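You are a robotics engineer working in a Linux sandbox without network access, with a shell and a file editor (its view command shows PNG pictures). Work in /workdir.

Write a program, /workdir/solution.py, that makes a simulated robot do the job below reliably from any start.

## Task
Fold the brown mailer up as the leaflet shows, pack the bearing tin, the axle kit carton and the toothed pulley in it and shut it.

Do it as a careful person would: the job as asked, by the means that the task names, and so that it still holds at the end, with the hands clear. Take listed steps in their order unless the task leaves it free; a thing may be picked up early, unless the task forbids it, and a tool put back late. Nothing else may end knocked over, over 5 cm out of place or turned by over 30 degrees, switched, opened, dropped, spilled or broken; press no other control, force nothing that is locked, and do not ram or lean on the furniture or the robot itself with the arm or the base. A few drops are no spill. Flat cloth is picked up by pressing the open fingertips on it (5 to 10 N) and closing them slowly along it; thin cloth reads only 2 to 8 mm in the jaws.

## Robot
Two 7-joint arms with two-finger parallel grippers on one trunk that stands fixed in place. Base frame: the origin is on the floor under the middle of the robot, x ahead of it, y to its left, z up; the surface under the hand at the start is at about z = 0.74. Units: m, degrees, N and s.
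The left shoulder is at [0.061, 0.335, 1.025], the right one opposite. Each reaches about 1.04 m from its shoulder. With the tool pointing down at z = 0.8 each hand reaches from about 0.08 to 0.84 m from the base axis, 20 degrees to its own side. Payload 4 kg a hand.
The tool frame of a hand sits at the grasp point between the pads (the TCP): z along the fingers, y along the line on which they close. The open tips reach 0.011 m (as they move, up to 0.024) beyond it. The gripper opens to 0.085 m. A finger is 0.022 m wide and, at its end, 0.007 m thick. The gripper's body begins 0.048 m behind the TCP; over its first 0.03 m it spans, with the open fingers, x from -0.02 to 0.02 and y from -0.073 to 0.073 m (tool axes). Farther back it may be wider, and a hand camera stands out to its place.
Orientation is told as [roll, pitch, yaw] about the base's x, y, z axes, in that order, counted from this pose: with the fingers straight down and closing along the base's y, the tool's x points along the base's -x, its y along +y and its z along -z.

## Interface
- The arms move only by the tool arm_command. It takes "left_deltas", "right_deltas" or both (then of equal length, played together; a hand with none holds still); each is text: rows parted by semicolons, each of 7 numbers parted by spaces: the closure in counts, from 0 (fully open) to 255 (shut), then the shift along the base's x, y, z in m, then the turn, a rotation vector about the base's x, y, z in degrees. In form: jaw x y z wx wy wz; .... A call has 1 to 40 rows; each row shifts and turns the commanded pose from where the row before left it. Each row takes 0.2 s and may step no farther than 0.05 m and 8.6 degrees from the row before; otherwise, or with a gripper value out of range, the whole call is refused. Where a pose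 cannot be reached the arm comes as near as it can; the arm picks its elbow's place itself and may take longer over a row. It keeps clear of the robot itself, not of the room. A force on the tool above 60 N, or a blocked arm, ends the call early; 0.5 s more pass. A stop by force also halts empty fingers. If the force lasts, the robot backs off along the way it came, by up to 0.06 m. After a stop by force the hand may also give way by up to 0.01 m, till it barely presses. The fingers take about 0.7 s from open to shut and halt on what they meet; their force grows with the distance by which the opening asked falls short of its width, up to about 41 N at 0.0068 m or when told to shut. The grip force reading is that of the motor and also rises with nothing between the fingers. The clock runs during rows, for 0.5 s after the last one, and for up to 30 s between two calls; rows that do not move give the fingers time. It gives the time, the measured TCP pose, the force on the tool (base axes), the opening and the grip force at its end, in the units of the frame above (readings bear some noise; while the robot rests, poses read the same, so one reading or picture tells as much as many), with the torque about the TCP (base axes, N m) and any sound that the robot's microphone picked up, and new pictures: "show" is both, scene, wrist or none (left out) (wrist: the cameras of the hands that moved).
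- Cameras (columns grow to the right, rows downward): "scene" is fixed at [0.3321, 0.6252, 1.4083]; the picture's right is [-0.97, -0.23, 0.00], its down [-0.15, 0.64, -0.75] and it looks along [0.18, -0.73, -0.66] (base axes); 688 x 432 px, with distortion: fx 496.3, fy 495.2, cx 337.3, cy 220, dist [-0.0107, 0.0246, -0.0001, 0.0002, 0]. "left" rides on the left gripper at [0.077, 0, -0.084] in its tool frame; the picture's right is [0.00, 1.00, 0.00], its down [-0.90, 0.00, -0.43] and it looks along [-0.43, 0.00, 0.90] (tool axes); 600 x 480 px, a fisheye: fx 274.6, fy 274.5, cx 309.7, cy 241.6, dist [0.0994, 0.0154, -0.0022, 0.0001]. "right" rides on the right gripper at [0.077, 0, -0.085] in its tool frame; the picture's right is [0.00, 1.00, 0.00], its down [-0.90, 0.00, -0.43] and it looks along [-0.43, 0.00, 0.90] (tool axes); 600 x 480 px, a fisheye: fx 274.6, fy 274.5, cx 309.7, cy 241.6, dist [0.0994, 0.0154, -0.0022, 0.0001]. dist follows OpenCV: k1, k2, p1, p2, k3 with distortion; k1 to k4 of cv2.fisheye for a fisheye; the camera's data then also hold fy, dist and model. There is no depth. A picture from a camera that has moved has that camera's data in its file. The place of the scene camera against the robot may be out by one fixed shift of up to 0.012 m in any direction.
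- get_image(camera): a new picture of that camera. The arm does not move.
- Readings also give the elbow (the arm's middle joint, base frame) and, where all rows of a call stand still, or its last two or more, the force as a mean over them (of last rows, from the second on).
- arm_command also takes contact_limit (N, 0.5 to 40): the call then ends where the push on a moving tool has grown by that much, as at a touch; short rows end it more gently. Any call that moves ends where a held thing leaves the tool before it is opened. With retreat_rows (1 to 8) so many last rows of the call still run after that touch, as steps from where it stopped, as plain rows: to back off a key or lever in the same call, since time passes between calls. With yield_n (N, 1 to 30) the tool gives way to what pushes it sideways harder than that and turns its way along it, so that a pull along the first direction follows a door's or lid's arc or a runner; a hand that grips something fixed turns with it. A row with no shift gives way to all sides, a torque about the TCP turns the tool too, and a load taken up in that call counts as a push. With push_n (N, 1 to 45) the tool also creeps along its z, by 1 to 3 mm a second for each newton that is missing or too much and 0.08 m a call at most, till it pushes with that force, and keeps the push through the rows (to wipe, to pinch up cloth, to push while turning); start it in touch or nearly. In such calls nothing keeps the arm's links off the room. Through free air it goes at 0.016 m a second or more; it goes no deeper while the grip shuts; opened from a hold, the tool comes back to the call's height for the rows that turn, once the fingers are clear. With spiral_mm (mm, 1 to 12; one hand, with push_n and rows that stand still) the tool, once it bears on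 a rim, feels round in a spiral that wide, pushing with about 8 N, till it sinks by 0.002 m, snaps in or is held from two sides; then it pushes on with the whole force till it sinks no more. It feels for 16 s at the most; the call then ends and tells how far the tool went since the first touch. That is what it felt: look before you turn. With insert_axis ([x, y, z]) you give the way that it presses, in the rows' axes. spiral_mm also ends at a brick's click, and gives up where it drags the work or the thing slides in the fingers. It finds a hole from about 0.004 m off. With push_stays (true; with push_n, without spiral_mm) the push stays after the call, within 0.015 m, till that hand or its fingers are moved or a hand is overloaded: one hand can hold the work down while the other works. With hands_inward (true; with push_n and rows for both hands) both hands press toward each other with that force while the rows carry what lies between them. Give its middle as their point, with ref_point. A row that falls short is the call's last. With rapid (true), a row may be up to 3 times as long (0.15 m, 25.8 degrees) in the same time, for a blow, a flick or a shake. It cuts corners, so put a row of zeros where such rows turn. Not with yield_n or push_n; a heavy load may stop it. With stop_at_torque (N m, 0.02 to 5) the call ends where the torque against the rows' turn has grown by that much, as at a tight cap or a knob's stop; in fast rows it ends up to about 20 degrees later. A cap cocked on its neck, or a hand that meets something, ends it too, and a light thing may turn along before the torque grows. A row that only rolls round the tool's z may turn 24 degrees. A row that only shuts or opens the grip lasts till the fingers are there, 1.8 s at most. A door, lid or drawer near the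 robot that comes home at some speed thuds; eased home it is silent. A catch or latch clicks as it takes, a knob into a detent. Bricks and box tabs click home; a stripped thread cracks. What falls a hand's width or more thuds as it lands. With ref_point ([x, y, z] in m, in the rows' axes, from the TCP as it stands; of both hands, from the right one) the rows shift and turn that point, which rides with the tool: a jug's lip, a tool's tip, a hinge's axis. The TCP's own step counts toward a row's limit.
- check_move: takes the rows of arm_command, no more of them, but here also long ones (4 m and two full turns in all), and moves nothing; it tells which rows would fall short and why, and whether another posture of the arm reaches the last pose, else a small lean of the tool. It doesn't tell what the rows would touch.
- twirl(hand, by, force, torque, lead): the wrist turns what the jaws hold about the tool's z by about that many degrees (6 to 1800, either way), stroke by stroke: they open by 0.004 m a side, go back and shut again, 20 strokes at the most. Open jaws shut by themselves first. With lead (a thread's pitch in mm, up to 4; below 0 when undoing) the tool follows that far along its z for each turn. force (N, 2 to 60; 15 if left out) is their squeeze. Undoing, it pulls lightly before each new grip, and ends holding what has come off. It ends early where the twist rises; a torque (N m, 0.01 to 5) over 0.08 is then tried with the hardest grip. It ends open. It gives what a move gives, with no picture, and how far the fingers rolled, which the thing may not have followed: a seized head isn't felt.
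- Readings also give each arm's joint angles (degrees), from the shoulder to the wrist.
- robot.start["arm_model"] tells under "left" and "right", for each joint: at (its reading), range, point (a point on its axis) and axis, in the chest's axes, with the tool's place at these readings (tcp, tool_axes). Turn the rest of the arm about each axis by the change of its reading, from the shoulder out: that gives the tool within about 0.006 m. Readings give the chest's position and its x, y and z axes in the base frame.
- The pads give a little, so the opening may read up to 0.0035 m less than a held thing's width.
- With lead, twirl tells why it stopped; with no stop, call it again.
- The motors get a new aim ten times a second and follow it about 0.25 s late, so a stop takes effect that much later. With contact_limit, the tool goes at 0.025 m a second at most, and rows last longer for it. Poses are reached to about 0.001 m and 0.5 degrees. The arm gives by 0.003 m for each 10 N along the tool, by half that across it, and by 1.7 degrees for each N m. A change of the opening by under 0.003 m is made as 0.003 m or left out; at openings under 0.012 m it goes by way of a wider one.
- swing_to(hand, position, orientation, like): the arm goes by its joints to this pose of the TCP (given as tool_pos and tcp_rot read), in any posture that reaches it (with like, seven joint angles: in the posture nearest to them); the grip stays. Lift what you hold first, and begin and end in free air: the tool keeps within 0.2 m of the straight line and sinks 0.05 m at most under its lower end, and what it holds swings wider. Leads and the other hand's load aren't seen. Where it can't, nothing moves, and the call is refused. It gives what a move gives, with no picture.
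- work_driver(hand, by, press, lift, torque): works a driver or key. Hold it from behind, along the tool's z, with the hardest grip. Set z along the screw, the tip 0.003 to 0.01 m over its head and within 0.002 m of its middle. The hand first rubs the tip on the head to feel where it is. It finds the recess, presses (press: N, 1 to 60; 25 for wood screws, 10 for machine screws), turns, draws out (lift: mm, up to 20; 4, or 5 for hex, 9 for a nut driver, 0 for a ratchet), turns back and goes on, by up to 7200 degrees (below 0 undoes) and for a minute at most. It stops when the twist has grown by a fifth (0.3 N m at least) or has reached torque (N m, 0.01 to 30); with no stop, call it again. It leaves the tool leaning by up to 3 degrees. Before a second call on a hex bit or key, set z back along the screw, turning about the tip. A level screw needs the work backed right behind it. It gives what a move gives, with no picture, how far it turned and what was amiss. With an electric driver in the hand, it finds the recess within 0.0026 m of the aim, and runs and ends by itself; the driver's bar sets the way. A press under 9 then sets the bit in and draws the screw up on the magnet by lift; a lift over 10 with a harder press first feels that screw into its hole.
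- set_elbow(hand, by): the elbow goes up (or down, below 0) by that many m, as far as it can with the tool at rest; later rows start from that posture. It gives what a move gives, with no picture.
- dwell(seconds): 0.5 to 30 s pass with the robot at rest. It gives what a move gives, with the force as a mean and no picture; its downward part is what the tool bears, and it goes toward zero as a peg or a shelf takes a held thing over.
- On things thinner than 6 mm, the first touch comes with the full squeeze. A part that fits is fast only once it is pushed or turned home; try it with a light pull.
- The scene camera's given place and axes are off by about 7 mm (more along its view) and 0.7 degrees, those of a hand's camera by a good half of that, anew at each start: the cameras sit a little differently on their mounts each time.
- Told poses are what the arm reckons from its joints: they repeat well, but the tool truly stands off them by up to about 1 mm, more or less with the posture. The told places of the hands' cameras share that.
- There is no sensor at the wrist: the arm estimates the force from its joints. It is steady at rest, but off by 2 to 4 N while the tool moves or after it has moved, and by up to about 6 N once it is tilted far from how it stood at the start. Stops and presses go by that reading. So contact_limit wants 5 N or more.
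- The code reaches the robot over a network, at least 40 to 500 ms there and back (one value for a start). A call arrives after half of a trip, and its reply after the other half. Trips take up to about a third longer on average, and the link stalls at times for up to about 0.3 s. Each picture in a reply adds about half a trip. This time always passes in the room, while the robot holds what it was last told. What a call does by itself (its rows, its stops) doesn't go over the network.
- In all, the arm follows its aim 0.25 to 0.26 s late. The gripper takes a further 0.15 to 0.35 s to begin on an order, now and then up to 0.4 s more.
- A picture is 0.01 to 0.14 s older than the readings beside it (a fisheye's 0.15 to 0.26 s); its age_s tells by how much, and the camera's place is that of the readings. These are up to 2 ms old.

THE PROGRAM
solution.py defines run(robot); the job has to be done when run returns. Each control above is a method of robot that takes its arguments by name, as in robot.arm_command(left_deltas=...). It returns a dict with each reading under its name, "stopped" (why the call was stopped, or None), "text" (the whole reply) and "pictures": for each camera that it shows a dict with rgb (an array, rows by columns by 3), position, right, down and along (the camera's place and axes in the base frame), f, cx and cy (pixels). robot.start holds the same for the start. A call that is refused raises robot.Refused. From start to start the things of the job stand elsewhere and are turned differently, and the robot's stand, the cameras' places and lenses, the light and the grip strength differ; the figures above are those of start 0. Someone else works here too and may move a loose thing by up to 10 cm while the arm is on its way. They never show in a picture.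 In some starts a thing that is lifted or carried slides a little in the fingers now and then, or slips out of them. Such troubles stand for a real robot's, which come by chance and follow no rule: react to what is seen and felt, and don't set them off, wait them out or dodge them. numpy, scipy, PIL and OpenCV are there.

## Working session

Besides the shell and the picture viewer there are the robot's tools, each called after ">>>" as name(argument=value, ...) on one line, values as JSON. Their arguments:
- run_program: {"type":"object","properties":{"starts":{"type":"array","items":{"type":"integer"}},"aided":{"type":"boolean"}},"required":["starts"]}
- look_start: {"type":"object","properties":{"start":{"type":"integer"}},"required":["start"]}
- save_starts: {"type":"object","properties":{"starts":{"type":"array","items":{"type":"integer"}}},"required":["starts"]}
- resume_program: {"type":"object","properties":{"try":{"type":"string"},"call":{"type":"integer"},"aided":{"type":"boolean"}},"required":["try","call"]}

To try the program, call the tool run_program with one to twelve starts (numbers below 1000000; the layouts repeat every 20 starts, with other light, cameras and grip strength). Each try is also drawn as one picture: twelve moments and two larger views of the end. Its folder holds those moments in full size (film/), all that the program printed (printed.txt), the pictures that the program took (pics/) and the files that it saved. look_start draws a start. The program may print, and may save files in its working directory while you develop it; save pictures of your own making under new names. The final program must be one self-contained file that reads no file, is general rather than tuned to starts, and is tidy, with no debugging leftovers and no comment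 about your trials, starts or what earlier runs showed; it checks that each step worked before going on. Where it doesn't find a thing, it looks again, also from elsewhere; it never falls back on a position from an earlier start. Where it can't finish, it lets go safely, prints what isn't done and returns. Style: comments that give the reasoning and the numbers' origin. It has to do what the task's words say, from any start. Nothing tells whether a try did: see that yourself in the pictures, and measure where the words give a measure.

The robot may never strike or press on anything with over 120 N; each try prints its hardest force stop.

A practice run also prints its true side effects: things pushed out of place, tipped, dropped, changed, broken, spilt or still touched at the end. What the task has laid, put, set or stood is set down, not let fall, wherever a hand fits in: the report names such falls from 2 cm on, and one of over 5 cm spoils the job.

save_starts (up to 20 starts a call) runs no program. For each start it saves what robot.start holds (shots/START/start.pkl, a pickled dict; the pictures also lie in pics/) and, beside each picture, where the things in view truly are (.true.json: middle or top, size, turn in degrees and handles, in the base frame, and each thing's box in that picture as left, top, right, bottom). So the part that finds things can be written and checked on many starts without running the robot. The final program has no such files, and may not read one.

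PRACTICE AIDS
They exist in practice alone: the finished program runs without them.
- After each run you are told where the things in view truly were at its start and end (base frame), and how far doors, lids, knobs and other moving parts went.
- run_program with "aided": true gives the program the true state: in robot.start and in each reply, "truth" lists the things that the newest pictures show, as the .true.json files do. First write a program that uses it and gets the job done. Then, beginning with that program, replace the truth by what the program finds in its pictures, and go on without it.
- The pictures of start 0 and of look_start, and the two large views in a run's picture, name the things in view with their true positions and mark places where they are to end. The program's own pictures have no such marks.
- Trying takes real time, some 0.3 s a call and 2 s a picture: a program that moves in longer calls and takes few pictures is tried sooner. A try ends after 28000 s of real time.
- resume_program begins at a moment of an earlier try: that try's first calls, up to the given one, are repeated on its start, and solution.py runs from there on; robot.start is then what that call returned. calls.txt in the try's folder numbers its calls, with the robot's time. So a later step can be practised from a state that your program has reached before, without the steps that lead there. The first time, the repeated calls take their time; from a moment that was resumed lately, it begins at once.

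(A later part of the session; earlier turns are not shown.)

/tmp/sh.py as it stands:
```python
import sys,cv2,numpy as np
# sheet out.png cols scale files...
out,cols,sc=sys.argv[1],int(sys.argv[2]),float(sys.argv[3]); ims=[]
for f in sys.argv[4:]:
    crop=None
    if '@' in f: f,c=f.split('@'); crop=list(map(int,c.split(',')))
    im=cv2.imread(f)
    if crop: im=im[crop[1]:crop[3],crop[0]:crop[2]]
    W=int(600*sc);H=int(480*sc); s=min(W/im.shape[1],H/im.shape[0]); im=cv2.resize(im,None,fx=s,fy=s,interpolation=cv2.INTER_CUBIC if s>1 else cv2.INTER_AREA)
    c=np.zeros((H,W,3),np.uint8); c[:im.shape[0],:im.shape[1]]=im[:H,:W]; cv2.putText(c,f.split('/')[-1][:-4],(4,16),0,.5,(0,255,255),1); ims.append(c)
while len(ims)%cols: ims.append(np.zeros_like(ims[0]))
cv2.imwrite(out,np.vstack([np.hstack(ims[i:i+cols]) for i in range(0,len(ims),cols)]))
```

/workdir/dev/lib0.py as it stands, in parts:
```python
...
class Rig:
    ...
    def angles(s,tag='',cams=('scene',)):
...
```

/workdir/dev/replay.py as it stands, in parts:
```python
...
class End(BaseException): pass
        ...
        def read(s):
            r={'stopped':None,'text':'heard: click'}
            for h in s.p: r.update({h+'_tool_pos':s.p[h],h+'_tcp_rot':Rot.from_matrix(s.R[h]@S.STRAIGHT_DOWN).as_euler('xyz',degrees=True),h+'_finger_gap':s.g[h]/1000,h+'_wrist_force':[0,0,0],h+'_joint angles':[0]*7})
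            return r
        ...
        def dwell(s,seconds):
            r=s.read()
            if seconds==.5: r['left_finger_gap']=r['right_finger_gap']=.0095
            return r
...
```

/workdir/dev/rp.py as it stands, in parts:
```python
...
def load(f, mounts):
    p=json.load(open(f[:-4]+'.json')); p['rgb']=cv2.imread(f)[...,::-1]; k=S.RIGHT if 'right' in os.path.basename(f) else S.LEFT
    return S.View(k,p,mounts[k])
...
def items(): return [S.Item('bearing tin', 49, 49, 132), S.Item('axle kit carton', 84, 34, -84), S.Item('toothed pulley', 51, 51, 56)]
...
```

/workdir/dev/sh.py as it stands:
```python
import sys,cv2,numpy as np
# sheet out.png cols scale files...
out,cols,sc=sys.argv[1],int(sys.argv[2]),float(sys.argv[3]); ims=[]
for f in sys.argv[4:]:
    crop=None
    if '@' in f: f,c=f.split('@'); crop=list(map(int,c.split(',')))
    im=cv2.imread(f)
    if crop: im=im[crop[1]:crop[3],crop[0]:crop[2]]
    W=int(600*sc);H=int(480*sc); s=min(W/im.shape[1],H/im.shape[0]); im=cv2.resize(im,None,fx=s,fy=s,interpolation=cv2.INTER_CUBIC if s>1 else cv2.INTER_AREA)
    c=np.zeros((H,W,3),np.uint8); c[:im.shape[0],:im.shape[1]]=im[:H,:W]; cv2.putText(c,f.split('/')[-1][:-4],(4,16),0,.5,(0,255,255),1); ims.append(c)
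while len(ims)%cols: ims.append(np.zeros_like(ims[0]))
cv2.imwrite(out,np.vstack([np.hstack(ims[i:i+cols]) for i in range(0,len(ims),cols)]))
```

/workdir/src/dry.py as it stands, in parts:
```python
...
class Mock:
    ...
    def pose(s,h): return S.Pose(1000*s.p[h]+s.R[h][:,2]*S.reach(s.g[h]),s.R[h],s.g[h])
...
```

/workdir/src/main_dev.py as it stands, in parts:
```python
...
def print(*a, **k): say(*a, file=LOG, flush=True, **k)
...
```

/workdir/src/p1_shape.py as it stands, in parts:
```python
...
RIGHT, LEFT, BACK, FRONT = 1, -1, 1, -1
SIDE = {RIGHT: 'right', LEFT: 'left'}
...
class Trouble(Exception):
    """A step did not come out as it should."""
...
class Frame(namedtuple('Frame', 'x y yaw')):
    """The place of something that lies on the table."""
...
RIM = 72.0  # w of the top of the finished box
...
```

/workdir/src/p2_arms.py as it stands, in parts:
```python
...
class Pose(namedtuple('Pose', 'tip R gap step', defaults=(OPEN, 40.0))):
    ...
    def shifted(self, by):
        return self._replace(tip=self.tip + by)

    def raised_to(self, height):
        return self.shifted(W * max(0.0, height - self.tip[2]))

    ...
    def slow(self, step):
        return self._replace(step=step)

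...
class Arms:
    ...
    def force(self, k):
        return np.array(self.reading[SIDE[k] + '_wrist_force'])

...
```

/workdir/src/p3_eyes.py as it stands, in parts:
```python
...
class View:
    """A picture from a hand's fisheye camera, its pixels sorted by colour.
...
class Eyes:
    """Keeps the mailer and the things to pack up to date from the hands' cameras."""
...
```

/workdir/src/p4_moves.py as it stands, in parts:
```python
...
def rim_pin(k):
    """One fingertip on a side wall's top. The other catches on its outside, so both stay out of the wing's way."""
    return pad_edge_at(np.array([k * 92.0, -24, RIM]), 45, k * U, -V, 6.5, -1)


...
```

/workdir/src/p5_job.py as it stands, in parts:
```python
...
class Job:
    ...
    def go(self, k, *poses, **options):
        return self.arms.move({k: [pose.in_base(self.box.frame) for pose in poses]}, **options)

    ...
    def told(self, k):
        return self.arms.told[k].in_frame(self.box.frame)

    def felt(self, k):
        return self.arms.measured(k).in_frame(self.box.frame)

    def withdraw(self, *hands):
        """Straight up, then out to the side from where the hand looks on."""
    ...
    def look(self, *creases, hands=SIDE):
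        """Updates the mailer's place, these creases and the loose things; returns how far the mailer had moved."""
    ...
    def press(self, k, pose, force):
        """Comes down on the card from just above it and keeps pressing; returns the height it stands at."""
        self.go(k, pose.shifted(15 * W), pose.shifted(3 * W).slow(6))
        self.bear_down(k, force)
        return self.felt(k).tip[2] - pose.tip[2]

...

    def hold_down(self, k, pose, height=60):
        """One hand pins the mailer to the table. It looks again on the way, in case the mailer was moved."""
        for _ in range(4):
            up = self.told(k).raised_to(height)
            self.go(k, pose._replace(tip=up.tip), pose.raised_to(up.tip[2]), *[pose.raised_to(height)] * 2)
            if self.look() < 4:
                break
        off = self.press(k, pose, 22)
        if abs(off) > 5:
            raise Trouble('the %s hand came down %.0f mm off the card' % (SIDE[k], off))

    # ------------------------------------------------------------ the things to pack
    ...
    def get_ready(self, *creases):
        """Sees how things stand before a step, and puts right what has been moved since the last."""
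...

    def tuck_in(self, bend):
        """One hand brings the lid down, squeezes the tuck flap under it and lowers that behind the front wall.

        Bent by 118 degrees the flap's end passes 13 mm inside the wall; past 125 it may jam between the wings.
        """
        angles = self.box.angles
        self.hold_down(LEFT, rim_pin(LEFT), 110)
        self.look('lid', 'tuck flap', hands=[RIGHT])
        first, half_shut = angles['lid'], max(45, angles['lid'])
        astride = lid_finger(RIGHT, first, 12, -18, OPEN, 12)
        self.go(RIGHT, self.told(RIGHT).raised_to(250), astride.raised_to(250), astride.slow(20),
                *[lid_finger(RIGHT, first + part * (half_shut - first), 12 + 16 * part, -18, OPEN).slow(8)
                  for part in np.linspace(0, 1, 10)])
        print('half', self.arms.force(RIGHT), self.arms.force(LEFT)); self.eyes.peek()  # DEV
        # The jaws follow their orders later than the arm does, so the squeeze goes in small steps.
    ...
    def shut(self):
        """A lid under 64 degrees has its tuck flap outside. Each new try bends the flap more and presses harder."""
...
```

```bash
cd /workdir; P=runs/053_start105/pics; python dev/sh.py /tmp/a.png 3 0.8 $P/375_right.png $P/376_left.png $P/381_right.png $P/382_left.png $P/389_right.png runs/053_start104/pics/$(ls runs/053_start104/pics | grep right.png | tail -4 | head -1); for r in runs/051_start8[4-9] runs/051_start9[0345]; do grep -E 'hold_down<tuck_in|tuck_in<shut' $r/replay.txt | grep -oE '\([-0-9 ]+\)' | tr '\n' ' '; echo; done
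```

```text
(471 -6 -89) (472 -9 -89) (472 -14 -89) 
(472 -2 -91) (473 -5 -92) (473 -9 -91) 
(472 1 -90) (473 -2 -90) (472 -6 -90) 
(473 4 -91) (474 -2 -92) (475 -7 -91) 
(460 -6 -90) (461 -10 -91) (462 -12 -90) 
(470 -0 -92) (471 -6 -93) (471 -7 -92) 
(474 -9 -90) (475 -14 -90) (475 -18 -89) 
(471 -3 -92) (472 -9 -92) (472 -14 -92) 
(472 -4 -94) (472 -10 -94) (472 -12 -94) 
(478 -8 -93) (478 -11 -93) (478 -16 -92) 
```

View /tmp/a.png

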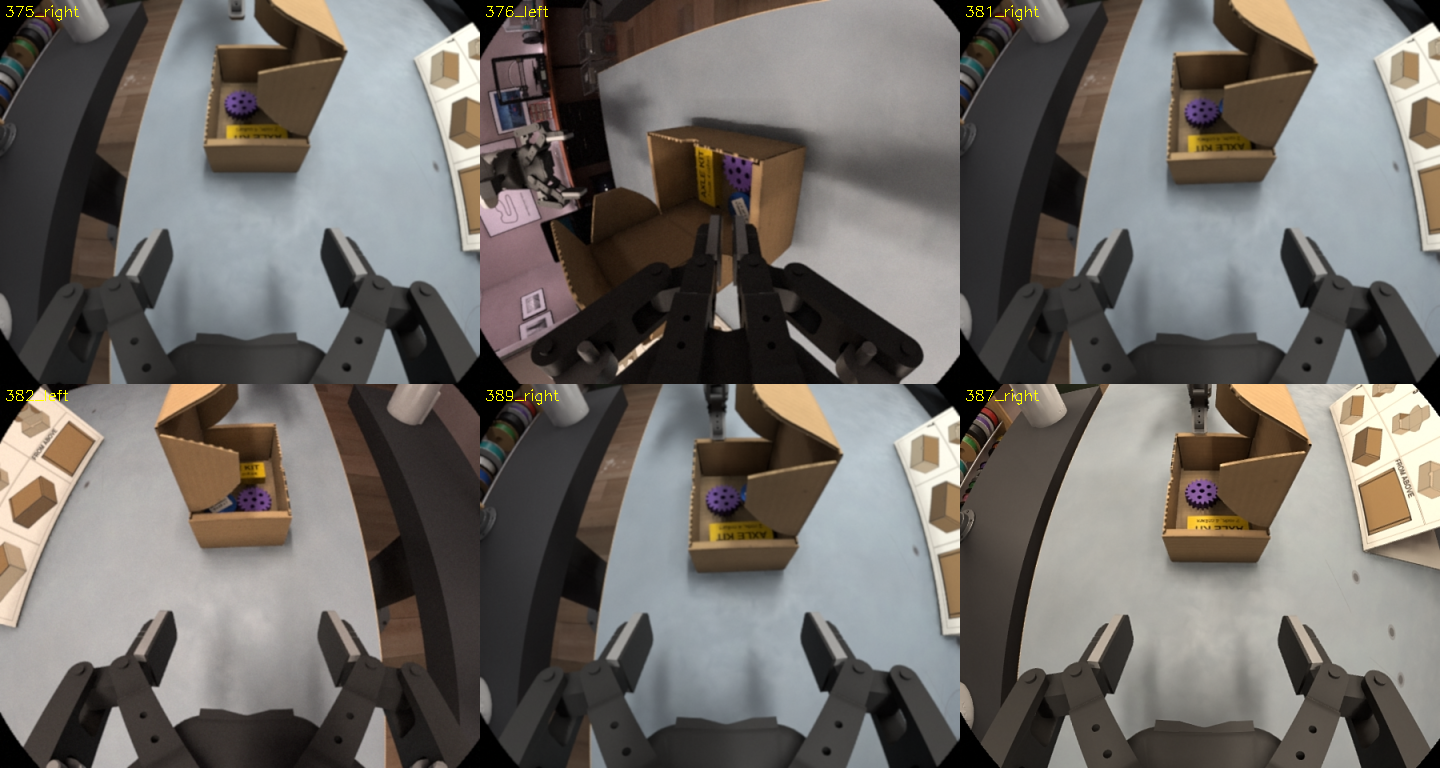

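```bash
cd /workdir; cat src/build.sh; cat src/main_dev.py
```

```text
#!/bin/bash
# build.sh [first:last[:RUNDIR] ...] : dev build (real eyes + logging to log.txt); RUNDIR gives the state to resume from
cd /workdir/src; (cat p1_shape.py p2_arms.py p3_eyes.py p4_moves.py p5_job.py; python3 - "$@" <<'P'
import pickle,sys
P=[]
for a in sys.argv[1:] or ['0:99']:
    f,l,*r=a.split(':'); s=None
    if r:
        s=pickle.load(open('/workdir/runs/%s/log.pkl'%r[0],'rb'))['states'][int(f)]
        s['t']=float(open('/workdir/runs/%s/calls.txt'%r[0]).read().split('\n%d '%s['call'])[1].split()[0]); print(r[0],'resume at call',s['call'],s['t'],file=sys.stderr)
    P.append((int(f),int(l),s))
print('PLANS=',P)
P
cat main_dev.py) > ../solution.py; python3 -m py_compile ../solution.py


# ---------------------------------------------------------------- DEV wrapper
import pickle, sys, traceback
np.set_printoptions(precision=1, suppress=True, linewidth=200)
def short(k): return ''.join(w[0] for w in k.split()).upper() if ' ' in k else k
LOG = open('log.txt', 'w'); JOINTS = open('joints.txt', 'w'); say = print
def print(*a, **k): say(*a, file=LOG, flush=True, **k)
class Counted:
    def __init__(s, robot, n): s.r, s.n, s.start, s.Refused, s.T, s.seen = robot, n, robot.start, robot.Refused, {}, {}; s.upd(robot.start)
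    def upd(s, r):
        seen = {t['name'].replace('brown mailer ', ''): t for t in r.get('truth', []) or []}; s.T.update(seen); s.seen.update(seen)
    def __getattr__(s, name):
        def call(**kw):
            r = getattr(s.r, name)(**kw); s.n += 1; s.upd(r); s.t = r.get('time_s', 0)
            if r.get('stopped') or 'out of reach' in r['text']: print('  #%d STOP %s' % (s.n, tag()), (r.get('stopped') or '')[:70] if 'left the tool' in r['text'] else r['text'][:1100].replace('\n', '; '))
            if 'left_elbow' in r: say(s.n, name, tag(), *[np.int32(np.round(np.array(r[h + x]) * f)) for h in ('left', 'right') for x, f in (('_joint angles', 1), ('_elbow', 1000), ('_wrist_force', 1))], file=JOINTS, flush=True)
            return r
        return call
def tag():
    f = sys._getframe(2); t = []
    while f and f.f_code.co_name != 'run':
        if f.f_code.co_name not in ('look', 'follow_mailer', '<lambda>', '<genexpr>', 'move', 'go', 'go_both', 'call', 'log', 'peek', '<listcomp>', 'attempt'): t.append(f.f_code.co_name)
        f = f.f_back
    return '<'.join(t[:2])
def tf(t): return Frame(1000 * t['centre'][0], 1000 * t['centre'][1], t['yaw'])
RealEyes = Eyes
class Eyes(RealEyes):
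    old = {}
    def pictures(s, hands=SIDE):
        s.robot.seen = {}; return RealEyes.pictures(s, hands)
    def log(s, what):
        S = s.robot.seen; A = s.box.angles; now = {k: (round(A[k]), round(S[k]['now']) if k in S else None) for k in A}
        ch = {k: a for k, a in now.items() if abs(a[0] - s.old.get(k, (0, 0))[0]) > 2 or a[1] is not None and abs(a[1] - (s.old.get(k, (0, 0))[1] or 0)) > 2}
        s.old = {**s.old, **ch}; m = S.get('brown mailer')
        print('#%d %s %s' % (s.robot.n, tag(), what), '(%.0f %.0f %.0f)' % s.box.frame, 'err %.1f %.1f %.1f' % tuple(np.array(s.box.frame) - tf(m)) + (' TILT%d' % m['tilt'] if m['tilt'] else '') if m else '',
              ' '.join('%s=%d' % (short(k), a) + ('' if b is None else '/%d' % b) for k, (a, b) in ch.items()))
    def peek(s):
        if s.robot.T: s.pictures(); s.robot.get_image(camera='scene'); s.log('peek')
    def tab(s, k, what):
        s.pictures(); S = s.robot.T
        if not S: return
        o, t, i = [S[n]['now'] for n in side_panels(k)]
        print('   TAB %s %.1f %.1f %.1f u=%.2f w=%.2f' % (what, o, t, i, 88.3 + 69 * cos(o) + 6.7 * cos(o + t) + 69.3 * cos(o + t + i), 1.5 + 69 * sin(o) + 6.7 * sin(o + t) + 69.3 * sin(o + t + i)),
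              [n[-9:] for n in side_panels(k) if n not in s.robot.seen], [S[n]['now'] for n in (ear(k, 1), ear(k, -1), wall(1), wall(-1))])
    def survey(s, views):
        ok = RealEyes.survey(s, views); print('survey', ok, s.table_edge, s.leaflet_x, np.array(s.fitness) * 100, *s.mounts.values())
        if ok: s.log('')
        return ok
    def follow_mailer(s, views, creases):
        b = dict(frame=tuple(s.box.frame), angles=dict(s.box.angles), creases=creases, hands=[v.hand for v in views], seen=s.robot.seen)
        ok = RealEyes.follow_mailer(s, views, creases); s.log('%s%.0f%%' % ('' if ok else 'LOST ', 100 * s.fitness)); LOOKS[s.robot.n] = b
        return ok
    def find_item(s, item, views):
        before = item.frame; ok = RealEyes.find_item(s, item, views); t = s.robot.seen.get(item.name)
        if sys._getframe(1).f_code.co_name not in ('look', 'get_ready') or ok and norm(before.origin - item.frame.origin) > 12:
            print('#%d %s' % (s.robot.n, tag()), item.name[:4], '(%.0f %.0f %.0f)' % item.frame if ok else 'NOT FOUND', '' if not t else 'true (%.0f %.0f %.0f)' % tf(t) + (' z%.0f tilt%d' % (1000 * t['centre'][2], t['tilt'])) * bool(t['tilt'] or t['centre'][2] > .753))
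        return ok
LOOKS = {}
def state(job):
    return dict(frame=job.box.frame and tuple(map(float, job.box.frame)), angles={k: float(a) for k, a in job.box.angles.items()}, mounts={k: m.tolist() for k, m in job.eyes.mounts.items()},
                bounds=[x and float(x) for x in (job.eyes.table_edge, job.eyes.leaflet_x)], items=[(i.frame and tuple(map(float, i.frame)), i.packed) for i in job.items],
                workplace=job.workplace and tuple(map(float, job.workplace)), call=job.eyes.robot.n, t=job.arms.reading['time_s'])
def run(robot):
    if 'left_tool_pos' not in robot.start: robot.start.update(robot.dwell(seconds=0.5))
    FIRST, LAST, STATE = min(PLANS, key=lambda p: abs(p[2]['t'] - robot.start['time_s']) if p[2] else 0)
    job = Job(Counted(robot, STATE['call'] if STATE else 0)); states = {}
    if STATE:
        job.box.frame, job.workplace = Frame(*STATE['frame']), Frame(*STATE['workplace']); job.box.angles.update(STATE['angles'])
        job.eyes.mounts = {k: np.array(m) for k, m in STATE['mounts'].items()}; job.eyes.table_edge, job.eyes.leaflet_x = STATE['bounds']
        for i, (f, p) in zip(job.items, STATE['items']): i.frame, i.packed = Frame(*f), p
    try:
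        for i, (name, step) in enumerate(job.steps()):
            if FIRST <= i <= LAST:
                states[i] = state(job); print('==', i, name, 't=%.0f call=%d' % (job.arms.reading['time_s'], job.eyes.robot.n))
                job.attempt(step) if hasattr(job, 'attempt') else step()
        states[LAST + 1] = state(job); print('DONE t=%.0f' % job.arms.reading['time_s']); say('DONE')
    except Exception as t:
        print('TROUBLE', t, [job.arms.reading[h + '_joint angles'] for h in ('left', 'right')], traceback.format_exc()[-900:] if not isinstance(t, Trouble) else '')
        say('TROUBLE in', name, str(t)[:100]); job.eyes.pictures(); robot.get_image(camera='scene')
    pickle.dump(dict(states=states, looks=LOOKS, last=state(job)), open('log.pkl', 'wb'))
```

```bash
cd /workdir; python - <<'EOF'
def edit(p,pairs):
    s=open(p).read()
    for a,b in pairs:
        assert s.count(a)==1,a
        s=s.replace(a,b)
    open(p,'w').write(s)
edit('src/p4_moves.py',[("k * 92.0, -24, RIM","k * 86.0, -24, RIM")])
edit('src/p5_job.py',[('''    def hold_down(self, k, pose, height=60):
        """One hand pins the mailer to the table. It looks again on the way, in case the mailer was moved."""
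        for _ in range(4):
            up = self.told(k).raised_to(height)
            self.go(k, pose._replace(tip=up.tip), pose.raised_to(up.tip[2]), *[pose.raised_to(height)] * 2)
            if self.look() < 4:
                break
        off = self.press(k, pose, 22)
        if abs(off) > 5:
            raise Trouble('the %s hand came down %.0f mm off the card' % (SIDE[k], off))
''','''    def hover(self, k, pose, height):
        """Brings a hand over a pose and looks again from there, in case the mailer was moved meanwhile."""
        for _ in range(4):
            up = self.told(k).raised_to(height)
            self.go(k, pose._replace(tip=up.tip), pose.raised_to(up.tip[2]), *[pose.raised_to(height)] * 2)
            if self.look() < 4:
                break

    def hold_down(self, k, pose, height=60):
        """One hand pins the mailer to the table."""
        self.hover(k, pose, height)
        off = self.press(k, pose, 22)
        if abs(off) > 5:
            raise Trouble('the %s hand came down %.0f mm off the card' % (SIDE[k], off))
'''),
('''    def tuck_in(self, bend):''','''    def pin_rim(self, k):
        """A push along the leaning hand would shove the box, so it goes straight down; 5 mm of give make 20 N."""
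        pin = rim_pin(k)
        self.hover(k, pin, 110)
        self.go(k, pin.shifted(8 * W), *[pin.shifted(-5 * W).slow(3)] * 2)
        print('pin', self.felt(k).tip - pin.tip, self.arms.force(k))  # DEV
        if self.felt(k).tip[2] < pin.tip[2] - 3:
            raise Trouble('the fingers missed the top of the %s side wall' % SIDE[k])

    def tuck_in(self, bend):'''),
("self.hold_down(LEFT, rim_pin(LEFT), 110)","self.pin_rim(LEFT)")])
EOF
cat > dev/mkres.py <<'EOF'
"""mkres.py RUNDIR TAG BODYFILE : solution.py that takes up the state of the replayed look TAG (last one) and runs BODY"""
import sys,pickle,glob,json,cv2,numpy as np,types,os
run,tag,body=sys.argv[1:4]
src=''.join(open('/workdir/src/'+f).read() for f in 'p1_shape.py p2_arms.py p3_eyes.py p4_moves.py p5_job.py'.split())
S=types.ModuleType('S'); exec(src,S.__dict__)
L=[l for l in pickle.load(open(run+'/looks.pkl','rb')) if l['tag']==tag][int(os.environ.get('N',-1))]
bare={}
for k,h in S.SIDE.items():
    f=[f for f in sorted(glob.glob(run+'/pics/*%s.png'%h)) if '/000' not in f][0]; p=json.load(open(f[:-4]+'.json')); p['rgb']=cv2.imread(f)[...,::-1]
    bare[k]=[float(x) for x in S.View(k,p,np.zeros(6),None).bare]
src+='''
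np.set_printoptions(precision=1, suppress=True, linewidth=200)
Eyes.peek=lambda s:None
def run(robot):
    if 'left_tool_pos' not in robot.start: robot.start.update(robot.dwell(seconds=0.5))
    job=Job(robot); job.box.frame=Frame(*%r); job.box.angles.update(%r); job.eyes.mounts={k:np.array(m) for k,m in %r.items()}
    job.eyes.table_edge,job.eyes.leaflet_x=%r; job.eyes.bare=%r; job.workplace=job.workplace._replace(x=np.clip(job.eyes.leaflet_x-230,440,470))
    for i in job.items: i.packed=True
'''%(tuple(map(float,L['frame2'])),{k:float(a) for k,a in L['angles2'].items()},{k:m.tolist() for k,m in L['mounts'].items()},tuple(map(float,L['bounds'])),bare)
src+=''.join('    '+l for l in open(body))
open('/workdir/solution.py','w').write(src)
EOF
cat > /tmp/body.py <<'EOF'
global rim_pin
real=rim_pin
for du in (0,-2,2,-4,4,6,-6):
    rim_pin=lambda k: real(k).shifted(k*du*U)
    job.get_ready('lid'); before=job.box.frame; print('du',du)
    try: job.pin_rim(LEFT)
    except Trouble as t: print(t)
    job.look(hands=[RIGHT]); job.withdraw(LEFT); job.look(); print('  moved',np.array(job.box.frame)-before)
rim_pin=real
job.shut(); print(job.box.frame, job.box.angles['lid'])
EOF
python dev/mkres.py runs/053_start105 'get_ready<shut' /tmp/body.py; python -m py_compile solution.py
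```

```text
(no output)
```

>>> resume_program(try="053_start105", call=323)

```text
start 105: the program ran to its end; ended at 1120 s after 105 calls; force stops 0; side effects: none; picture: runs/054_start105/film.png
truly, at the start (base frame, m): brown mailer middle [0.524, 0.109, 0.741], turned -156.0 degrees; bearing tin middle [0.456, 0.397, 0.748], turned -64.0 degrees; brown mailer inside top [0.526, 0.105, 0.743], turned -156.0 degrees; axle kit carton middle [0.396, -0.254, 0.748], turned 134.0 degrees; toothed pulley middle [0.505, -0.194, 0.748], turned -82.0 degrees; brown mailer front wall middle [0.487, 0.192, 0.741], turned to 0.0 degrees (shut 90.0, open 0.0); brown mailer left front ear middle [0.588, 0.236, 0.741], turned to -0.0 degrees (shut 90.0, open 0.0); brown mailer right lid wing middle [0.504, -0.098, 0.741], turned to 0.0 degrees (shut 90.0, open 0.0); brown mailer right front ear middle [0.387, 0.146, 0.741], turned to -0.0 degrees (shut 90.0, open 0.0); brown mailer right back ear middle [0.46, -0.018, 0.741], turned to 0.0 degrees (shut 90.0, open 0.0); brown mailer left outer wall middle [0.637, 0.159, 0.741], turned to -0.0 degrees (shut 90.0, open 0.0); brown mailer left wall top middle [0.671, 0.175, 0.741], turned to 0.0 degrees (shut 90.0, open 0.0); brown mailer lid middle [0.598, -0.056, 0.741], turned to -0.0 degrees (shut 90.0, open 0.0); brown mailer right outer wall middle [0.412, 0.059, 0.741], turned to -0.0 degrees (shut 90.0, open 0.0); brown mailer right wall top middle [0.377, 0.043, 0.741], turned to 0.0 degrees (shut 90.0, open 0.0); brown mailer right inner wall middle [0.343, 0.028, 0.741], turned to 0.0 degrees (shut 90.0, open 0.0)
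truly, at the end (base frame, m): brown mailer right wall top middle [0.472, -0.093, 0.81], turned to 90.5 degrees (shut 90.0, open 0.0); brown mailer left wall top middle [0.472, 0.077, 0.811], turned to 89.8 degrees (shut 90.0, open 0.0); brown mailer right outer wall middle [0.472, -0.097, 0.776], turned to 89.6 degrees (shut 90.0, open 0.0); brown mailer right inner wall middle [0.472, -0.09, 0.776], turned to 88.9 degrees (shut 90.0, open 0.0); brown mailer left outer wall middle [0.472, 0.08, 0.776], turned to 89.6 degrees (shut 90.0, open 0.0); brown mailer right lid wing middle [0.474, -0.084, 0.783], turned to 92.3 degrees (shut 90.0, open 0.0); brown mailer left lid wing middle [0.474, 0.069, 0.783], turned to 89.2 degrees (shut 90.0, open 0.0); brown mailer left inner wall middle [0.472, 0.073, 0.777], turned to 89.6 degrees (shut 90.0, open 0.0); brown mailer lid middle [0.473, -0.008, 0.808], turned to 91.5 degrees (shut 90.0, open 0.0); brown mailer front wall middle [0.415, -0.008, 0.776], turned to 89.4 degrees (shut 90.0, open 0.0); brown mailer back wall middle [0.528, -0.008, 0.776], turned to 90.9 degrees (shut 90.0, open 0.0)
truly, parts that move: brown mailer front wall turns from 90 (shut) to 0 (open) degrees: 0 at the start, 0 to 144.5 on the way, 89.4 at the end; brown mailer left front ear turns from 90 (shut) to 0 (open) degrees: -0 at the start, -18.2 to 165.4 on the way, 89.8 at the end; brown mailer right lid wing turns from 90 (shut) to 0 (open) degrees: 0 at the start, 0 to 155.9 on the way, 92.3 at the end; brown mailer right front ear turns from 90 (shut) to 0 (open) degrees: -0 at the start, -25.3 to 163.9 on the way, 89.5 at the end; brown mailer right back ear turns from 90 (shut) to 0 (open) degrees: 0 at the start, -25.9 to 159.6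 on the way, 89.5 at the end; brown mailer left outer wall turns from 90 (shut) to 0 (open) degrees: -0 at the start, -2 to 90.4 on the way, 89.6 at the end; brown mailer left wall top turns from 90 (shut) to 0 (open) degrees: 0 at the start, -0.4 to 98.6 on the way, 89.8 at the end; brown mailer lid turns from 90 (shut) to 0 (open) degrees: -0 at the start, -1 to 91.5 on the way, 91.5 at the end
du 0
pin [-0.9  0.1 -2.1] [-0.6  0.9  6.5]
  moved [ 0.1 -0.1  0. ]
du -2
pin [ 0.3  0.8 -1.8] [0.  0.7 7. ]
  moved [ 0.1 -0.4 -0. ]
du 2
pin [-0.8 -0.2 -3.7] [0.  0.5 5. ]
the fingers missed the top of the left side wall
  moved [-0.2 -0.4  0.2]
du -4
pin [-0.1  0.4 -1.6] [-1.6  1.6  5.7]
  moved [ 0.2 -2.   0.4]
du 4
pin [-0.5  0.4 -5. ] [0.2 1.2 0.1]
the fingers missed the top of the left side wall
  moved [ 0.  -2.   0.3]
du 6
pin [-0.2  0.2 -4.7] [ 0.8 -0.1  1.6]
the fingers missed the top of the left side wall
  moved [ 0.1  0.  -0. ]
du -6
pin [ 0.3 -0.6 -1.8] [-0.4  2.2  8.7]
  moved [ 0.3 -4.8  0.8]
pin [ 0.4 -0.  -1.7] [-0.4  1.4 10.5]
half [2.1 1.3 2.9] [-0.6  1.5 10.1]
bent 46.0 45.305479557830886 [-1.8  1.   2.2]
tucked 46.4 [ 1.8  0.8 -0.8]
freed [ 1.4 -1.1  0.8]
down [ 1.  -0.5  1.9]
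lid [  8.4 -37.6  68.4] [ 0.4 -1.7  9.9]
Frame(x=np.float64(471.2197206840814), y=np.float64(-8.799882555017014), yaw=np.float64(-89.82306804086673)) 90.0
```

```bash
cd /workdir; sed -i 's/k \* 86.0, -24, RIM/k * 83.0, -24, RIM/' src/p4_moves.py; sed -i 's/goes straight down; 5 mm of give make 20 N\./goes straight down; 8 mm of give make 14 N./; s/pin.shifted(-5 \* W).slow(3)\] \* 2/pin.shifted(-8 * W).slow(3)] * 2/; s/pin.tip\[2\] - 3:/pin.tip[2] - 5:/' src/p5_job.py; sed -i 's/for du in (.*):/for du in (0,-2,2,-4,4,-6):/' /tmp/body.py; OMP_NUM_THREADS=1 SOL=src/final_052.py python dev/replay.py runs/050_start83; tail -9 runs/050_start83/replay.txt; awk '{print $1,$3}' runs/050_start83/calls.txt | tail -62 | tr '\n' ' '; python dev/mkres.py runs/050_start83 'get_ready<shut' /tmp/body.py
```

```text
runs/050_start83 61 The mailer is folded, packed and shut.
393 fold_wing<run 0.0% (470 -0 -91) lid=-2 LLW=90
395 get_ready<shut 0.0% (470 -0 -91) lid=-2
398 hold_down<tuck_in 0.0% (471 0 -91)
405 tuck_in<shut 0.0% (473 -18 -89) lid=-1 TF=68
   (jump 1)
   (jump 3)
423 tuck_in<shut 0.0% (474 -26 -88) lid=84
431 press_lid<shut 0.0% (474 -25 -88) lid=90
The mailer is folded, packed and shut.
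317 s 318 s 319 s 320 s 321 s 322 s 323 s 324 s 325 s 326 s 327 s 328 s 329 s 330 s 331 s 332 s 333 s 334 s 335 s 336 s 337 s 338 s 339 s 340 s 341 s 342 s 343 s 344 s 345 s 346 s 347 s 348 s 349 s 350 s 351 s 352 s 353 s 354 s 355 s 356 s 357 s 358 s 359 s 360 s 361 s 362 s 363 s 364 s 365 s 366 s 367 s 368 s 369 s 370 s 371 s 372 s 373 s 374 s 375 s 376 s 377 s 378 s 
```

```bash
cd /workdir; awk '{print $1,$4}' runs/050_start83/calls.txt | tail -56 | head -24 | tr '\n' ' '
```

```text
323 arm_command 324 arm_command 325 arm_command 326 get_image 327 get_image 328 get_image 329 get_image 330 arm_command 331 get_image 332 arm_command 333 get_image 334 arm_command 335 arm_command 336 dwell 337 arm_command 338 arm_command 339 arm_command 340 arm_command 341 get_image 342 get_image 343 get_image 344 get_image 345 arm_command 346 get_image 
```

>>> resume_program(try="050_start83", call=342)

```text
start 83: the program ran to its end; ended at 1246 s after 93 calls; force stops 0; side effects: none; picture: runs/055_start83/film.png
truly, at the start (base frame, m): brown mailer middle [0.493, 0.084, 0.741], turned -62.0 degrees; bearing tin middle [0.465, 0.377, 0.748], turned -74.0 degrees; brown mailer inside top [0.496, 0.086, 0.743], turned -62.0 degrees; axle kit carton middle [0.469, -0.22, 0.748], turned -49.0 degrees; toothed pulley middle [0.568, -0.251, 0.748], turned -108.0 degrees; brown mailer left back ear middle [0.519, 0.224, 0.741], turned to 0.0 degrees (shut 90.0, open 0.0); brown mailer left outer wall middle [0.434, 0.193, 0.741], turned to -0.0 degrees (shut 90.0, open 0.0); brown mailer back wall middle [0.573, 0.128, 0.741], turned to -0.0 degrees (shut 90.0, open 0.0); brown mailer left wall top middle [0.416, 0.226, 0.741], turned to 0.0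 degrees (shut 90.0, open 0.0); brown mailer left lid wing middle [0.602, 0.261, 0.741], turned to 0.0 degrees (shut 90.0, open 0.0); brown mailer left inner wall middle [0.398, 0.259, 0.741], turned to 0.0 degrees (shut 90.0, open 0.0); brown mailer lid middle [0.652, 0.17, 0.741], turned to -0.0 degrees (shut 90.0, open 0.0); brown mailer left front ear middle [0.362, 0.139, 0.741], turned to -0.0 degrees (shut 90.0, open 0.0); brown mailer front wall middle [0.413, 0.041, 0.741], turned to 0.0 degrees (shut 90.0, open 0.0); brown mailer right back ear middle [0.624, 0.03, 0.741], turned to 0.0 degrees (shut 90.0, open 0.0); brown mailer right inner wall middle [0.587, -0.09, 0.741], turned to 0.0 degrees (shut 90.0, open 0.0)
truly, at the end (base frame, m): brown mailer right wall top middle [0.473, -0.097, 0.811], turned to 90.2 degrees (shut 90.0, open 0.0); brown mailer left wall top middle [0.472, 0.074, 0.811], turned to 90.0 degrees (shut 90.0, open 0.0); brown mailer right outer wall middle [0.473, -0.1, 0.776], turned to 89.6 degrees (shut 90.0, open 0.0); brown mailer left outer wall middle [0.472, 0.077, 0.776], turned to 89.6 degrees (shut 90.0, open 0.0); brown mailer right lid wing middle [0.474, -0.088, 0.783], turned to 89.8 degrees (shut 90.0, open 0.0); brown mailer right inner wall middle [0.473, -0.093, 0.777], turned to 89.2 degrees (shut 90.0, open 0.0); brown mailer left inner wall middle [0.472, 0.07, 0.777], turned to 89.4 degrees (shut 90.0, open 0.0); brown mailer left lid wing middle [0.474, 0.064, 0.783], turned to 93.5 degrees (shut 90.0, open 0.0); brown mailer lid middle [0.473, -0.011, 0.808], turned to 91.5 degrees (shut 90.0, open 0.0); brown mailer front wall middle [0.415, -0.012, 0.776], turned to 89.4 degrees (shut 90.0, open 0.0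); brown mailer back wall middle [0.528, -0.011, 0.776], turned to 90.9 degrees (shut 90.0, open 0.0)
truly, parts that move: brown mailer left back ear turns from 90 (shut) to 0 (open) degrees: 0 at the start, -19.7 to 163.4 on the way, 90 at the end; brown mailer left outer wall turns from 90 (shut) to 0 (open) degrees: -0 at the start, -1.6 to 90.4 on the way, 89.6 at the end; brown mailer back wall turns from 90 (shut) to 0 (open) degrees: -0 at the start, -0.1 to 144.8 on the way, 90.9 at the end; brown mailer left wall top turns from 90 (shut) to 0 (open) degrees: 0 at the start, -0.4 to 98.8 on the way, 90 at the end; brown mailer left lid wing turns from 90 (shut) to 0 (open) degrees: 0 at the start, 0 to 157.3 on the way, 93.5 at the end; brown mailer left inner wall turns from 90 (shut) to 0 (open) degrees: 0 at the start, 0 to 108.9 on the way, 89.4 at the end; brown mailer lid turns from 90 (shut) to 0 (open) degrees: -0 at the start, -0.9 to 91.5 on the way, 91.5 at the end; brown mailer left front ear turns from 90 (shut) to 0 (open) degrees: -0 at the start, -18.4 to 167.8 on the way, 90 at the end
du 0
pin [-0.6  0.1 -1.7] [-1.2  3.8 16.1]
  moved [-0.  -1.3  0.2]
du -2
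pin [ 0.4  0.2 -2.1] [-0.6  1.4 14.6]
  moved [ 0.1 -2.9  0.5]
du 2
pin [ 0.6 -0.5 -1.9] [-1.   1.4 15.2]
  moved [-0.1 -0.3  0.1]
du -4
pin [ 0.5  0.2 -2.1] [ 0.2  2.6 18.4]
  moved [ 0.7 -5.4  0.7]
du 4
pin [ 0.2  0.4 -1.7] [-0.7  0.8 16.3]
  moved [ 0.1  0.  -0.1]
du -6
pin [-1.3  0.2 -1. ] [-1.3  4.8 20.6]
  moved [ 0.3 -0.9  0. ]
pin [ 0.4 -0.2 -2.2] [-0.5  1.  14.6]
half [1.2 2.7 0.8] [-0.3  0.7 15.3]
bent 46.4 45.305479557830886 [0.  1.9 1.2]
tucked 46.4 [2.8 2.1 1.6]
freed [-0.5  0.1  2.5]
down [-1.4  2.1  2.6]
lid [  6.7 -38.1  68.3] [-0.8 -1.2 10.9]
Frame(x=np.float64(471.2391379137711), y=np.float64(-11.517497280783072), yaw=np.float64(-89.73226544980729)) 90.0
```

```bash
cd /workdir; src/final.sh; cp solution.py src/final_053.py; mkdir -p src/keep053; cp src/p*.py src/keep053/; diff src/final_052.py solution.py
```

```text
unused def run
1789 ../solution.py
898c898
<     return pad_edge_at(np.array([k * 92.0, -24, RIM]), 45, k * U, -V, 6.5, -1)
---
>     return pad_edge_at(np.array([k * 83.0, -24, RIM]), 45, k * U, -V, 6.5, -1)
1095,1096c1095,1096
<     def hold_down(self, k, pose, height=60):
<         """One hand pins the mailer to the table. It looks again on the way, in case the mailer was moved."""
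---
>     def hover(self, k, pose, height):
>         """Brings a hand over a pose and looks again from there, in case the mailer was moved meanwhile."""
1101a1102,1105
> 
>     def hold_down(self, k, pose, height=60):
>         """One hand pins the mailer to the table."""
>         self.hover(k, pose, height)
1683a1688,1695
>     def pin_rim(self, k):
>         """A push along the leaning hand would shove the box, so it goes straight down; 8 mm of give make 14 N."""
>         pin = rim_pin(k)
>         self.hover(k, pin, 110)
>         self.go(k, pin.shifted(8 * W), *[pin.shifted(-8 * W).slow(3)] * 2)
>         if self.felt(k).tip[2] < pin.tip[2] - 5:
>             raise Trouble('the fingers missed the top of the %s side wall' % SIDE[k])
> 
1690c1702
<         self.hold_down(LEFT, rim_pin(LEFT), 110)
---
>         self.pin_rim(LEFT)
```

>>> run_program(starts=[108,109,110,111,112,113,114,115,116,117,118,119])

```text
start 108: the program ran to its end; ended at 1069 s after 364 calls; force stops 0; side effects: none; picture: runs/056_start108/film.png
truly, at the start (base frame, m): brown mailer middle [0.401, -0.146, 0.741], turned -42.0 degrees; bearing tin middle [0.325, 0.238, 0.748], turned -79.0 degrees; brown mailer inside top [0.404, -0.143, 0.743], turned -42.0 degrees; axle kit carton middle [0.325, -0.444, 0.748], turned -83.0 degrees; toothed pulley middle [0.426, -0.4, 0.748], turned -69.0 degrees; brown mailer left back ear middle [0.379, -0.006, 0.741], turned to 0.0 degrees (shut 90.0, open 0.0); brown mailer left outer wall middle [0.309, -0.064, 0.741], turned to -0.0 degrees (shut 90.0, open 0.0); brown mailer left wall top middle [0.281, -0.038, 0.741], turned to 0.0 degrees (shut 90.0, open 0.0); brown mailer back wall middle [0.462, -0.078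, 0.741], turned to -0.0 degrees (shut 90.0, open 0.0); brown mailer left lid wing middle [0.445, 0.057, 0.741], turned to 0.0 degrees (shut 90.0, open 0.0); brown mailer left inner wall middle [0.253, -0.014, 0.741], turned to 0.0 degrees (shut 90.0, open 0.0); brown mailer lid middle [0.521, -0.011, 0.741], turned to -0.0 degrees (shut 90.0, open 0.0); brown mailer left front ear middle [0.259, -0.139, 0.741], turned to -0.0 degrees (shut 90.0, open 0.0); brown mailer front wall middle [0.34, -0.213, 0.741], turned to 0.0 degrees (shut 90.0, open 0.0); brown mailer right back ear middle [0.543, -0.153, 0.741], turned to 0.0 degrees (shut 90.0, open 0.0); brown mailer tuck flap middle [0.579, 0.052, 0.741], turned to -0.0 degrees (shut 90.0, open 0.0)
truly, at the end (base frame, m): brown mailer right wall top middle [0.441, -0.086, 0.81], turned to 90.5 degrees (shut 90.0, open 0.0); brown mailer left wall top middle [0.441, 0.085, 0.81], turned to 90.5 degrees (shut 90.0, open 0.0); brown mailer right outer wall middle [0.441, -0.089, 0.776], turned to 89.6 degrees (shut 90.0, open 0.0); brown mailer left outer wall middle [0.441, 0.088, 0.776], turned to 89.6 degrees (shut 90.0, open 0.0); brown mailer right lid wing middle [0.443, -0.078, 0.783], turned to 90.0 degrees (shut 90.0, open 0.0); brown mailer right inner wall middle [0.441, -0.082, 0.776], turned to 88.9 degrees (shut 90.0, open 0.0); brown mailer left inner wall middle [0.441, 0.081, 0.776], turned to 88.9 degrees (shut 90.0, open 0.0); brown mailer left lid wing middle [0.443, 0.075, 0.783], turned to 93.4 degrees (shut 90.0, open 0.0); brown mailer lid middle [0.442, -0.001, 0.808], turned to 91.5 degrees (shut 90.0, open 0.0); brown mailer front wall middle [0.384, -0.001, 0.776], turned to 89.4 degrees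 (shut 90.0, open 0.0); brown mailer back wall middle [0.497, 0.0, 0.776], turned to 90.9 degrees (shut 90.0, open 0.0); mailer leaflet middle [0.798, -0.191, 0.873], turned -80.0 degrees
truly, parts that move: brown mailer left back ear turns from 90 (shut) to 0 (open) degrees: 0 at the start, -18.9 to 162.5 on the way, 90 at the end; brown mailer left outer wall turns from 90 (shut) to 0 (open) degrees: -0 at the start, -3.2 to 90.4 on the way, 89.6 at the end; brown mailer left wall top turns from 90 (shut) to 0 (open) degrees: 0 at the start, -0.4 to 99 on the way, 90.5 at the end; brown mailer back wall turns from 90 (shut) to 0 (open) degrees: -0 at the start, -0 to 144.5 on the way, 90.9 at the end; brown mailer left lid wing turns from 90 (shut) to 0 (open) degrees: 0 at the start, 0 to 157.1 on the way, 93.4 at the end; brown mailer left inner wall turns from 90 (shut) to 0 (open) degrees: 0 at the start, 0 to 108.7 on the way, 88.9 at the end; brown mailer lid turns from 90 (shut) to 0 (open) degrees: -0 at the start, -1.2 to 91.5 on the way, 91.5 at the end; brown mailer left front ear turns from 90 (shut) to 0 (open) degrees: -0 at the start, -17 to 166.4 on the way, 90 at the end
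The mailer is folded, packed and shut.

start 109: the program ran to its end; ended at 904 s after 352 calls; force stops 0; side effects: none; picture: runs/056_start109/film.png
truly, at the start (base frame, m): brown mailer middle [0.447, -0.094, 0.741], turned -58.0 degrees; bearing tin middle [0.447, 0.2, 0.748], turned -105.0 degrees; brown mailer inside top [0.45, -0.092, 0.743], turned -58.0 degrees; axle kit carton middle [0.441, -0.357, 0.748], turned 47.0 degrees; toothed pulley middle [0.527, -0.395, 0.748], turned -79.0 degrees; brown mailer left lid wing middle [0.544, 0.089, 0.741], turned to 0.0 degrees (shut 90.0, open 0.0); brown mailer left back ear middle [0.463, 0.047, 0.741], turned to 0.0 degrees (shut 90.0, open 0.0); brown mailer lid middle [0.599, 0.003, 0.741], turned to -0.0 degrees (shut 90.0, open 0.0); brown mailer tuck flap middle [0.671, 0.048, 0.741], turned to -0.0 degrees (shut 90.0, open 0.0); brown mailer back wall middle [0.524, -0.045, 0.741], turned to -0.0 degrees (shut 90.0, open 0.0); brown mailer left outer wall middle [0.381, 0.009, 0.741], turned to -0.0 degrees (shut 90.0, open 0.0); brown mailer left wall top middle [0.36, 0.041, 0.741], turned to 0.0 degrees (shut 90.0, open 0.0); brown mailer left inner wall middle [0.341, 0.073, 0.741], turned to 0.0 degrees (shut 90.0, open 0.0); brown mailer right inner wall middle [0.553, -0.261, 0.741], turned to 0.0 degrees (shut 90.0, open 0.0); brown mailer right lid wing middle [0.654, -0.084, 0.741], turned to 0.0 degrees (shut 90.0, open 0.0); brown mailer right front ear middle [0.43, -0.235, 0.741], turned to -0.0 degrees (shut 90.0, open 0.0)
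truly, at the end (base frame, m): brown mailer right wall top middle [0.466, -0.088, 0.81], turned to 90.7 degrees (shut 90.0, open 0.0); brown mailer left wall top middle [0.478, 0.082, 0.81], turned to 90.6 degrees (shut 90.0, open 0.0); brown mailer right outer wall middle [0.466, -0.091, 0.776], turned to 89.6 degrees (shut 90.0, open 0.0); brown mailer right inner wall middle [0.466, -0.084, 0.776], turned to 88.8 degrees (shut 90.0, open 0.0); brown mailer right lid wing middle [0.468, -0.079, 0.783], turned to 92.4 degrees (shut 90.0, open 0.0); brown mailer left outer wall middle [0.478, 0.085, 0.776], turned to 89.6 degrees (shut 90.0, open 0.0); brown mailer left lid wing middle [0.479, 0.074, 0.783], turned to 89.2 degrees (shut 90.0, open 0.0); brown mailer left inner wall middle [0.477, 0.078, 0.776], turned to 88.8 degrees (shut 90.0, open 0.0); brown mailer lid middle [0.472, -0.003, 0.808], turned to 91.5 degrees (shut 90.0, open 0.0); brown mailer front wall middle [0.415, 0.001, 0.776], turned to 89.4 degrees (shut 90.0, open 0.0); brown mailer back wall middle [0.527, -0.007, 0.776], turned to 90.9 degrees (shut 90.0, open 0.0)
truly, parts that move: brown mailer left lid wing turns from 90 (shut) to 0 (open) degrees: 0 at the start, 0 to 157 on the way, 89.2 at the end; brown mailer left back ear turns from 90 (shut) to 0 (open) degrees: 0 at the start, -19.5 to 164.3 on the way, 90 at the end; brown mailer lid turns from 90 (shut) to 0 (open) degrees: -0 at the start, -1 to 91.5 on the way, 91.5 at the end; brown mailer tuck flap turns from 90 (shut) to 0 (open) degrees: -0 at the start, -0 to 121.5 on the way, 88.1 at the end; brown mailer back wall turns from 90 (shut) to 0 (open) degrees: -0 at the start, -0 to 144.7 on the way, 90.9 at the end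; brown mailer left outer wall turns from 90 (shut) to 0 (open) degrees: -0 at the start, -1.4 to 90.4 on the way, 89.6 at the end; brown mailer left wall top turns from 90 (shut) to 0 (open) degrees: 0 at the start, -0.4 to 99 on the way, 90.6 at the end; brown mailer left inner wall turns from 90 (shut) to 0 (open) degrees: 0 at the start, 0 to 108.3 on the way, 88.8 at the end
The mailer is folded, packed and shut.

start 110: the program ran to its end; ended at 889 s after 366 calls; force stops 0; side effects: none; picture: runs/056_start110/film.png
truly, at the start (base frame, m): brown mailer middle [0.463, 0.014, 0.741], turned -86.0 degrees; bearing tin middle [0.413, 0.362, 0.748], turned -91.0 degrees; brown mailer inside top [0.467, 0.014, 0.743], turned -86.0 degrees; axle kit carton middle [0.434, -0.305, 0.748], turned -79.0 degrees; toothed pulley middle [0.547, -0.26, 0.748], turned -85.0 degrees; brown mailer right inner wall middle [0.477, -0.183, 0.741], turned to 0.0 degrees (shut 90.0, open 0.0); brown mailer right wall top middle [0.474, -0.146, 0.741], turned to 0.0 degrees (shut 90.0, open 0.0); brown mailer right outer wall middle [0.472, -0.109, 0.741], turned to -0.0 degrees (shut 90.0, open 0.0); brown mailer right back ear middle [0.56, -0.089, 0.741], turned to 0.0 degrees (shut 90.0, open 0.0); brown mailer left inner wall middle [0.448, 0.212, 0.741], turned to 0.0 degrees (shut 90.0, open 0.0); brown mailer left wall top middle [0.451, 0.175, 0.741], turned to 0.0 degrees (shut 90.0, open 0.0); brown mailer left outer wall middle [0.454, 0.137, 0.741], turned to -0.0 degrees (shut 90.0, open 0.0); brown mailer left back ear middle [0.544, 0.13, 0.741], turned to 0.0 degrees (shut 90.0, open 0.0); brown mailer right front ear middle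 [0.381, -0.102, 0.741], turned to -0.0 degrees (shut 90.0, open 0.0); brown mailer left lid wing middle [0.635, 0.13, 0.741], turned to 0.0 degrees (shut 90.0, open 0.0); brown mailer right lid wing middle [0.65, -0.075, 0.741], turned to 0.0 degrees (shut 90.0, open 0.0)
truly, at the end (base frame, m): brown mailer left wall top middle [0.475, 0.076, 0.811], turned to 90.1 degrees (shut 90.0, open 0.0); brown mailer right wall top middle [0.474, -0.094, 0.81], turned to 90.6 degrees (shut 90.0, open 0.0); brown mailer right outer wall middle [0.474, -0.097, 0.776], turned to 89.6 degrees (shut 90.0, open 0.0); brown mailer left outer wall middle [0.475, 0.08, 0.776], turned to 89.6 degrees (shut 90.0, open 0.0); brown mailer right lid wing middle [0.476, -0.086, 0.783], turned to 90.1 degrees (shut 90.0, open 0.0); brown mailer right inner wall middle [0.474, -0.09, 0.776], turned to 88.8 degrees (shut 90.0, open 0.0); brown mailer left inner wall middle [0.475, 0.073, 0.777], turned to 89.3 degrees (shut 90.0, open 0.0); brown mailer left lid wing middle [0.477, 0.067, 0.783], turned to 92.9 degrees (shut 90.0, open 0.0); brown mailer lid middle [0.475, -0.009, 0.808], turned to 91.5 degrees (shut 90.0, open 0.0); brown mailer tuck flap middle [0.421, -0.008, 0.775], turned to 88.1 degrees (shut 90.0, open 0.0); brown mailer front wall middle [0.418, -0.008, 0.776], turned to 89.4 degrees (shut 90.0, open 0.0); brown mailer back wall middle [0.531, -0.009, 0.776], turned to 90.9 degrees (shut 90.0, open 0.0)
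truly, parts that move: brown mailer right inner wall turns from 90 (shut) to 0 (open) degrees: 0 at the start, 0 to 110.5 on the way, 88.8 at the end; brown mailer right wall top turns from 90 (shut) to 0 (open) degrees: 0 at the start, -0.3 to 92.6 on the way, 90.6 at the end; brown mailer right outer wall turns from 90 (shut) to 0 (open) degrees: -0 at the start, -0 to 90.4 on the way, 89.6 at the end; brown mailer right back ear turns from 90 (shut) to 0 (open) degrees: 0 at the start, -25.9 to 155.6 on the way, 89.5 at the end; brown mailer left inner wall turns from 90 (shut) to 0 (open) degrees: 0 at the start, 0 to 108.4 on the way, 89.3 at the end; brown mailer left wall top turns from 90 (shut) to 0 (open) degrees: 0 at the start, -0.4 to 98.9 on the way, 90.1 at the end; brown mailer left outer wall turns from 90 (shut) to 0 (open) degrees: -0 at the start, -1.5 to 90.4 on the way, 89.6 at the end; brown mailer left back ear turns from 90 (shut) to 0 (open) degrees: 0 at the start, -19.1 to 164.3 on the way, 90 at the end
The mailer is folded, packed and shut.

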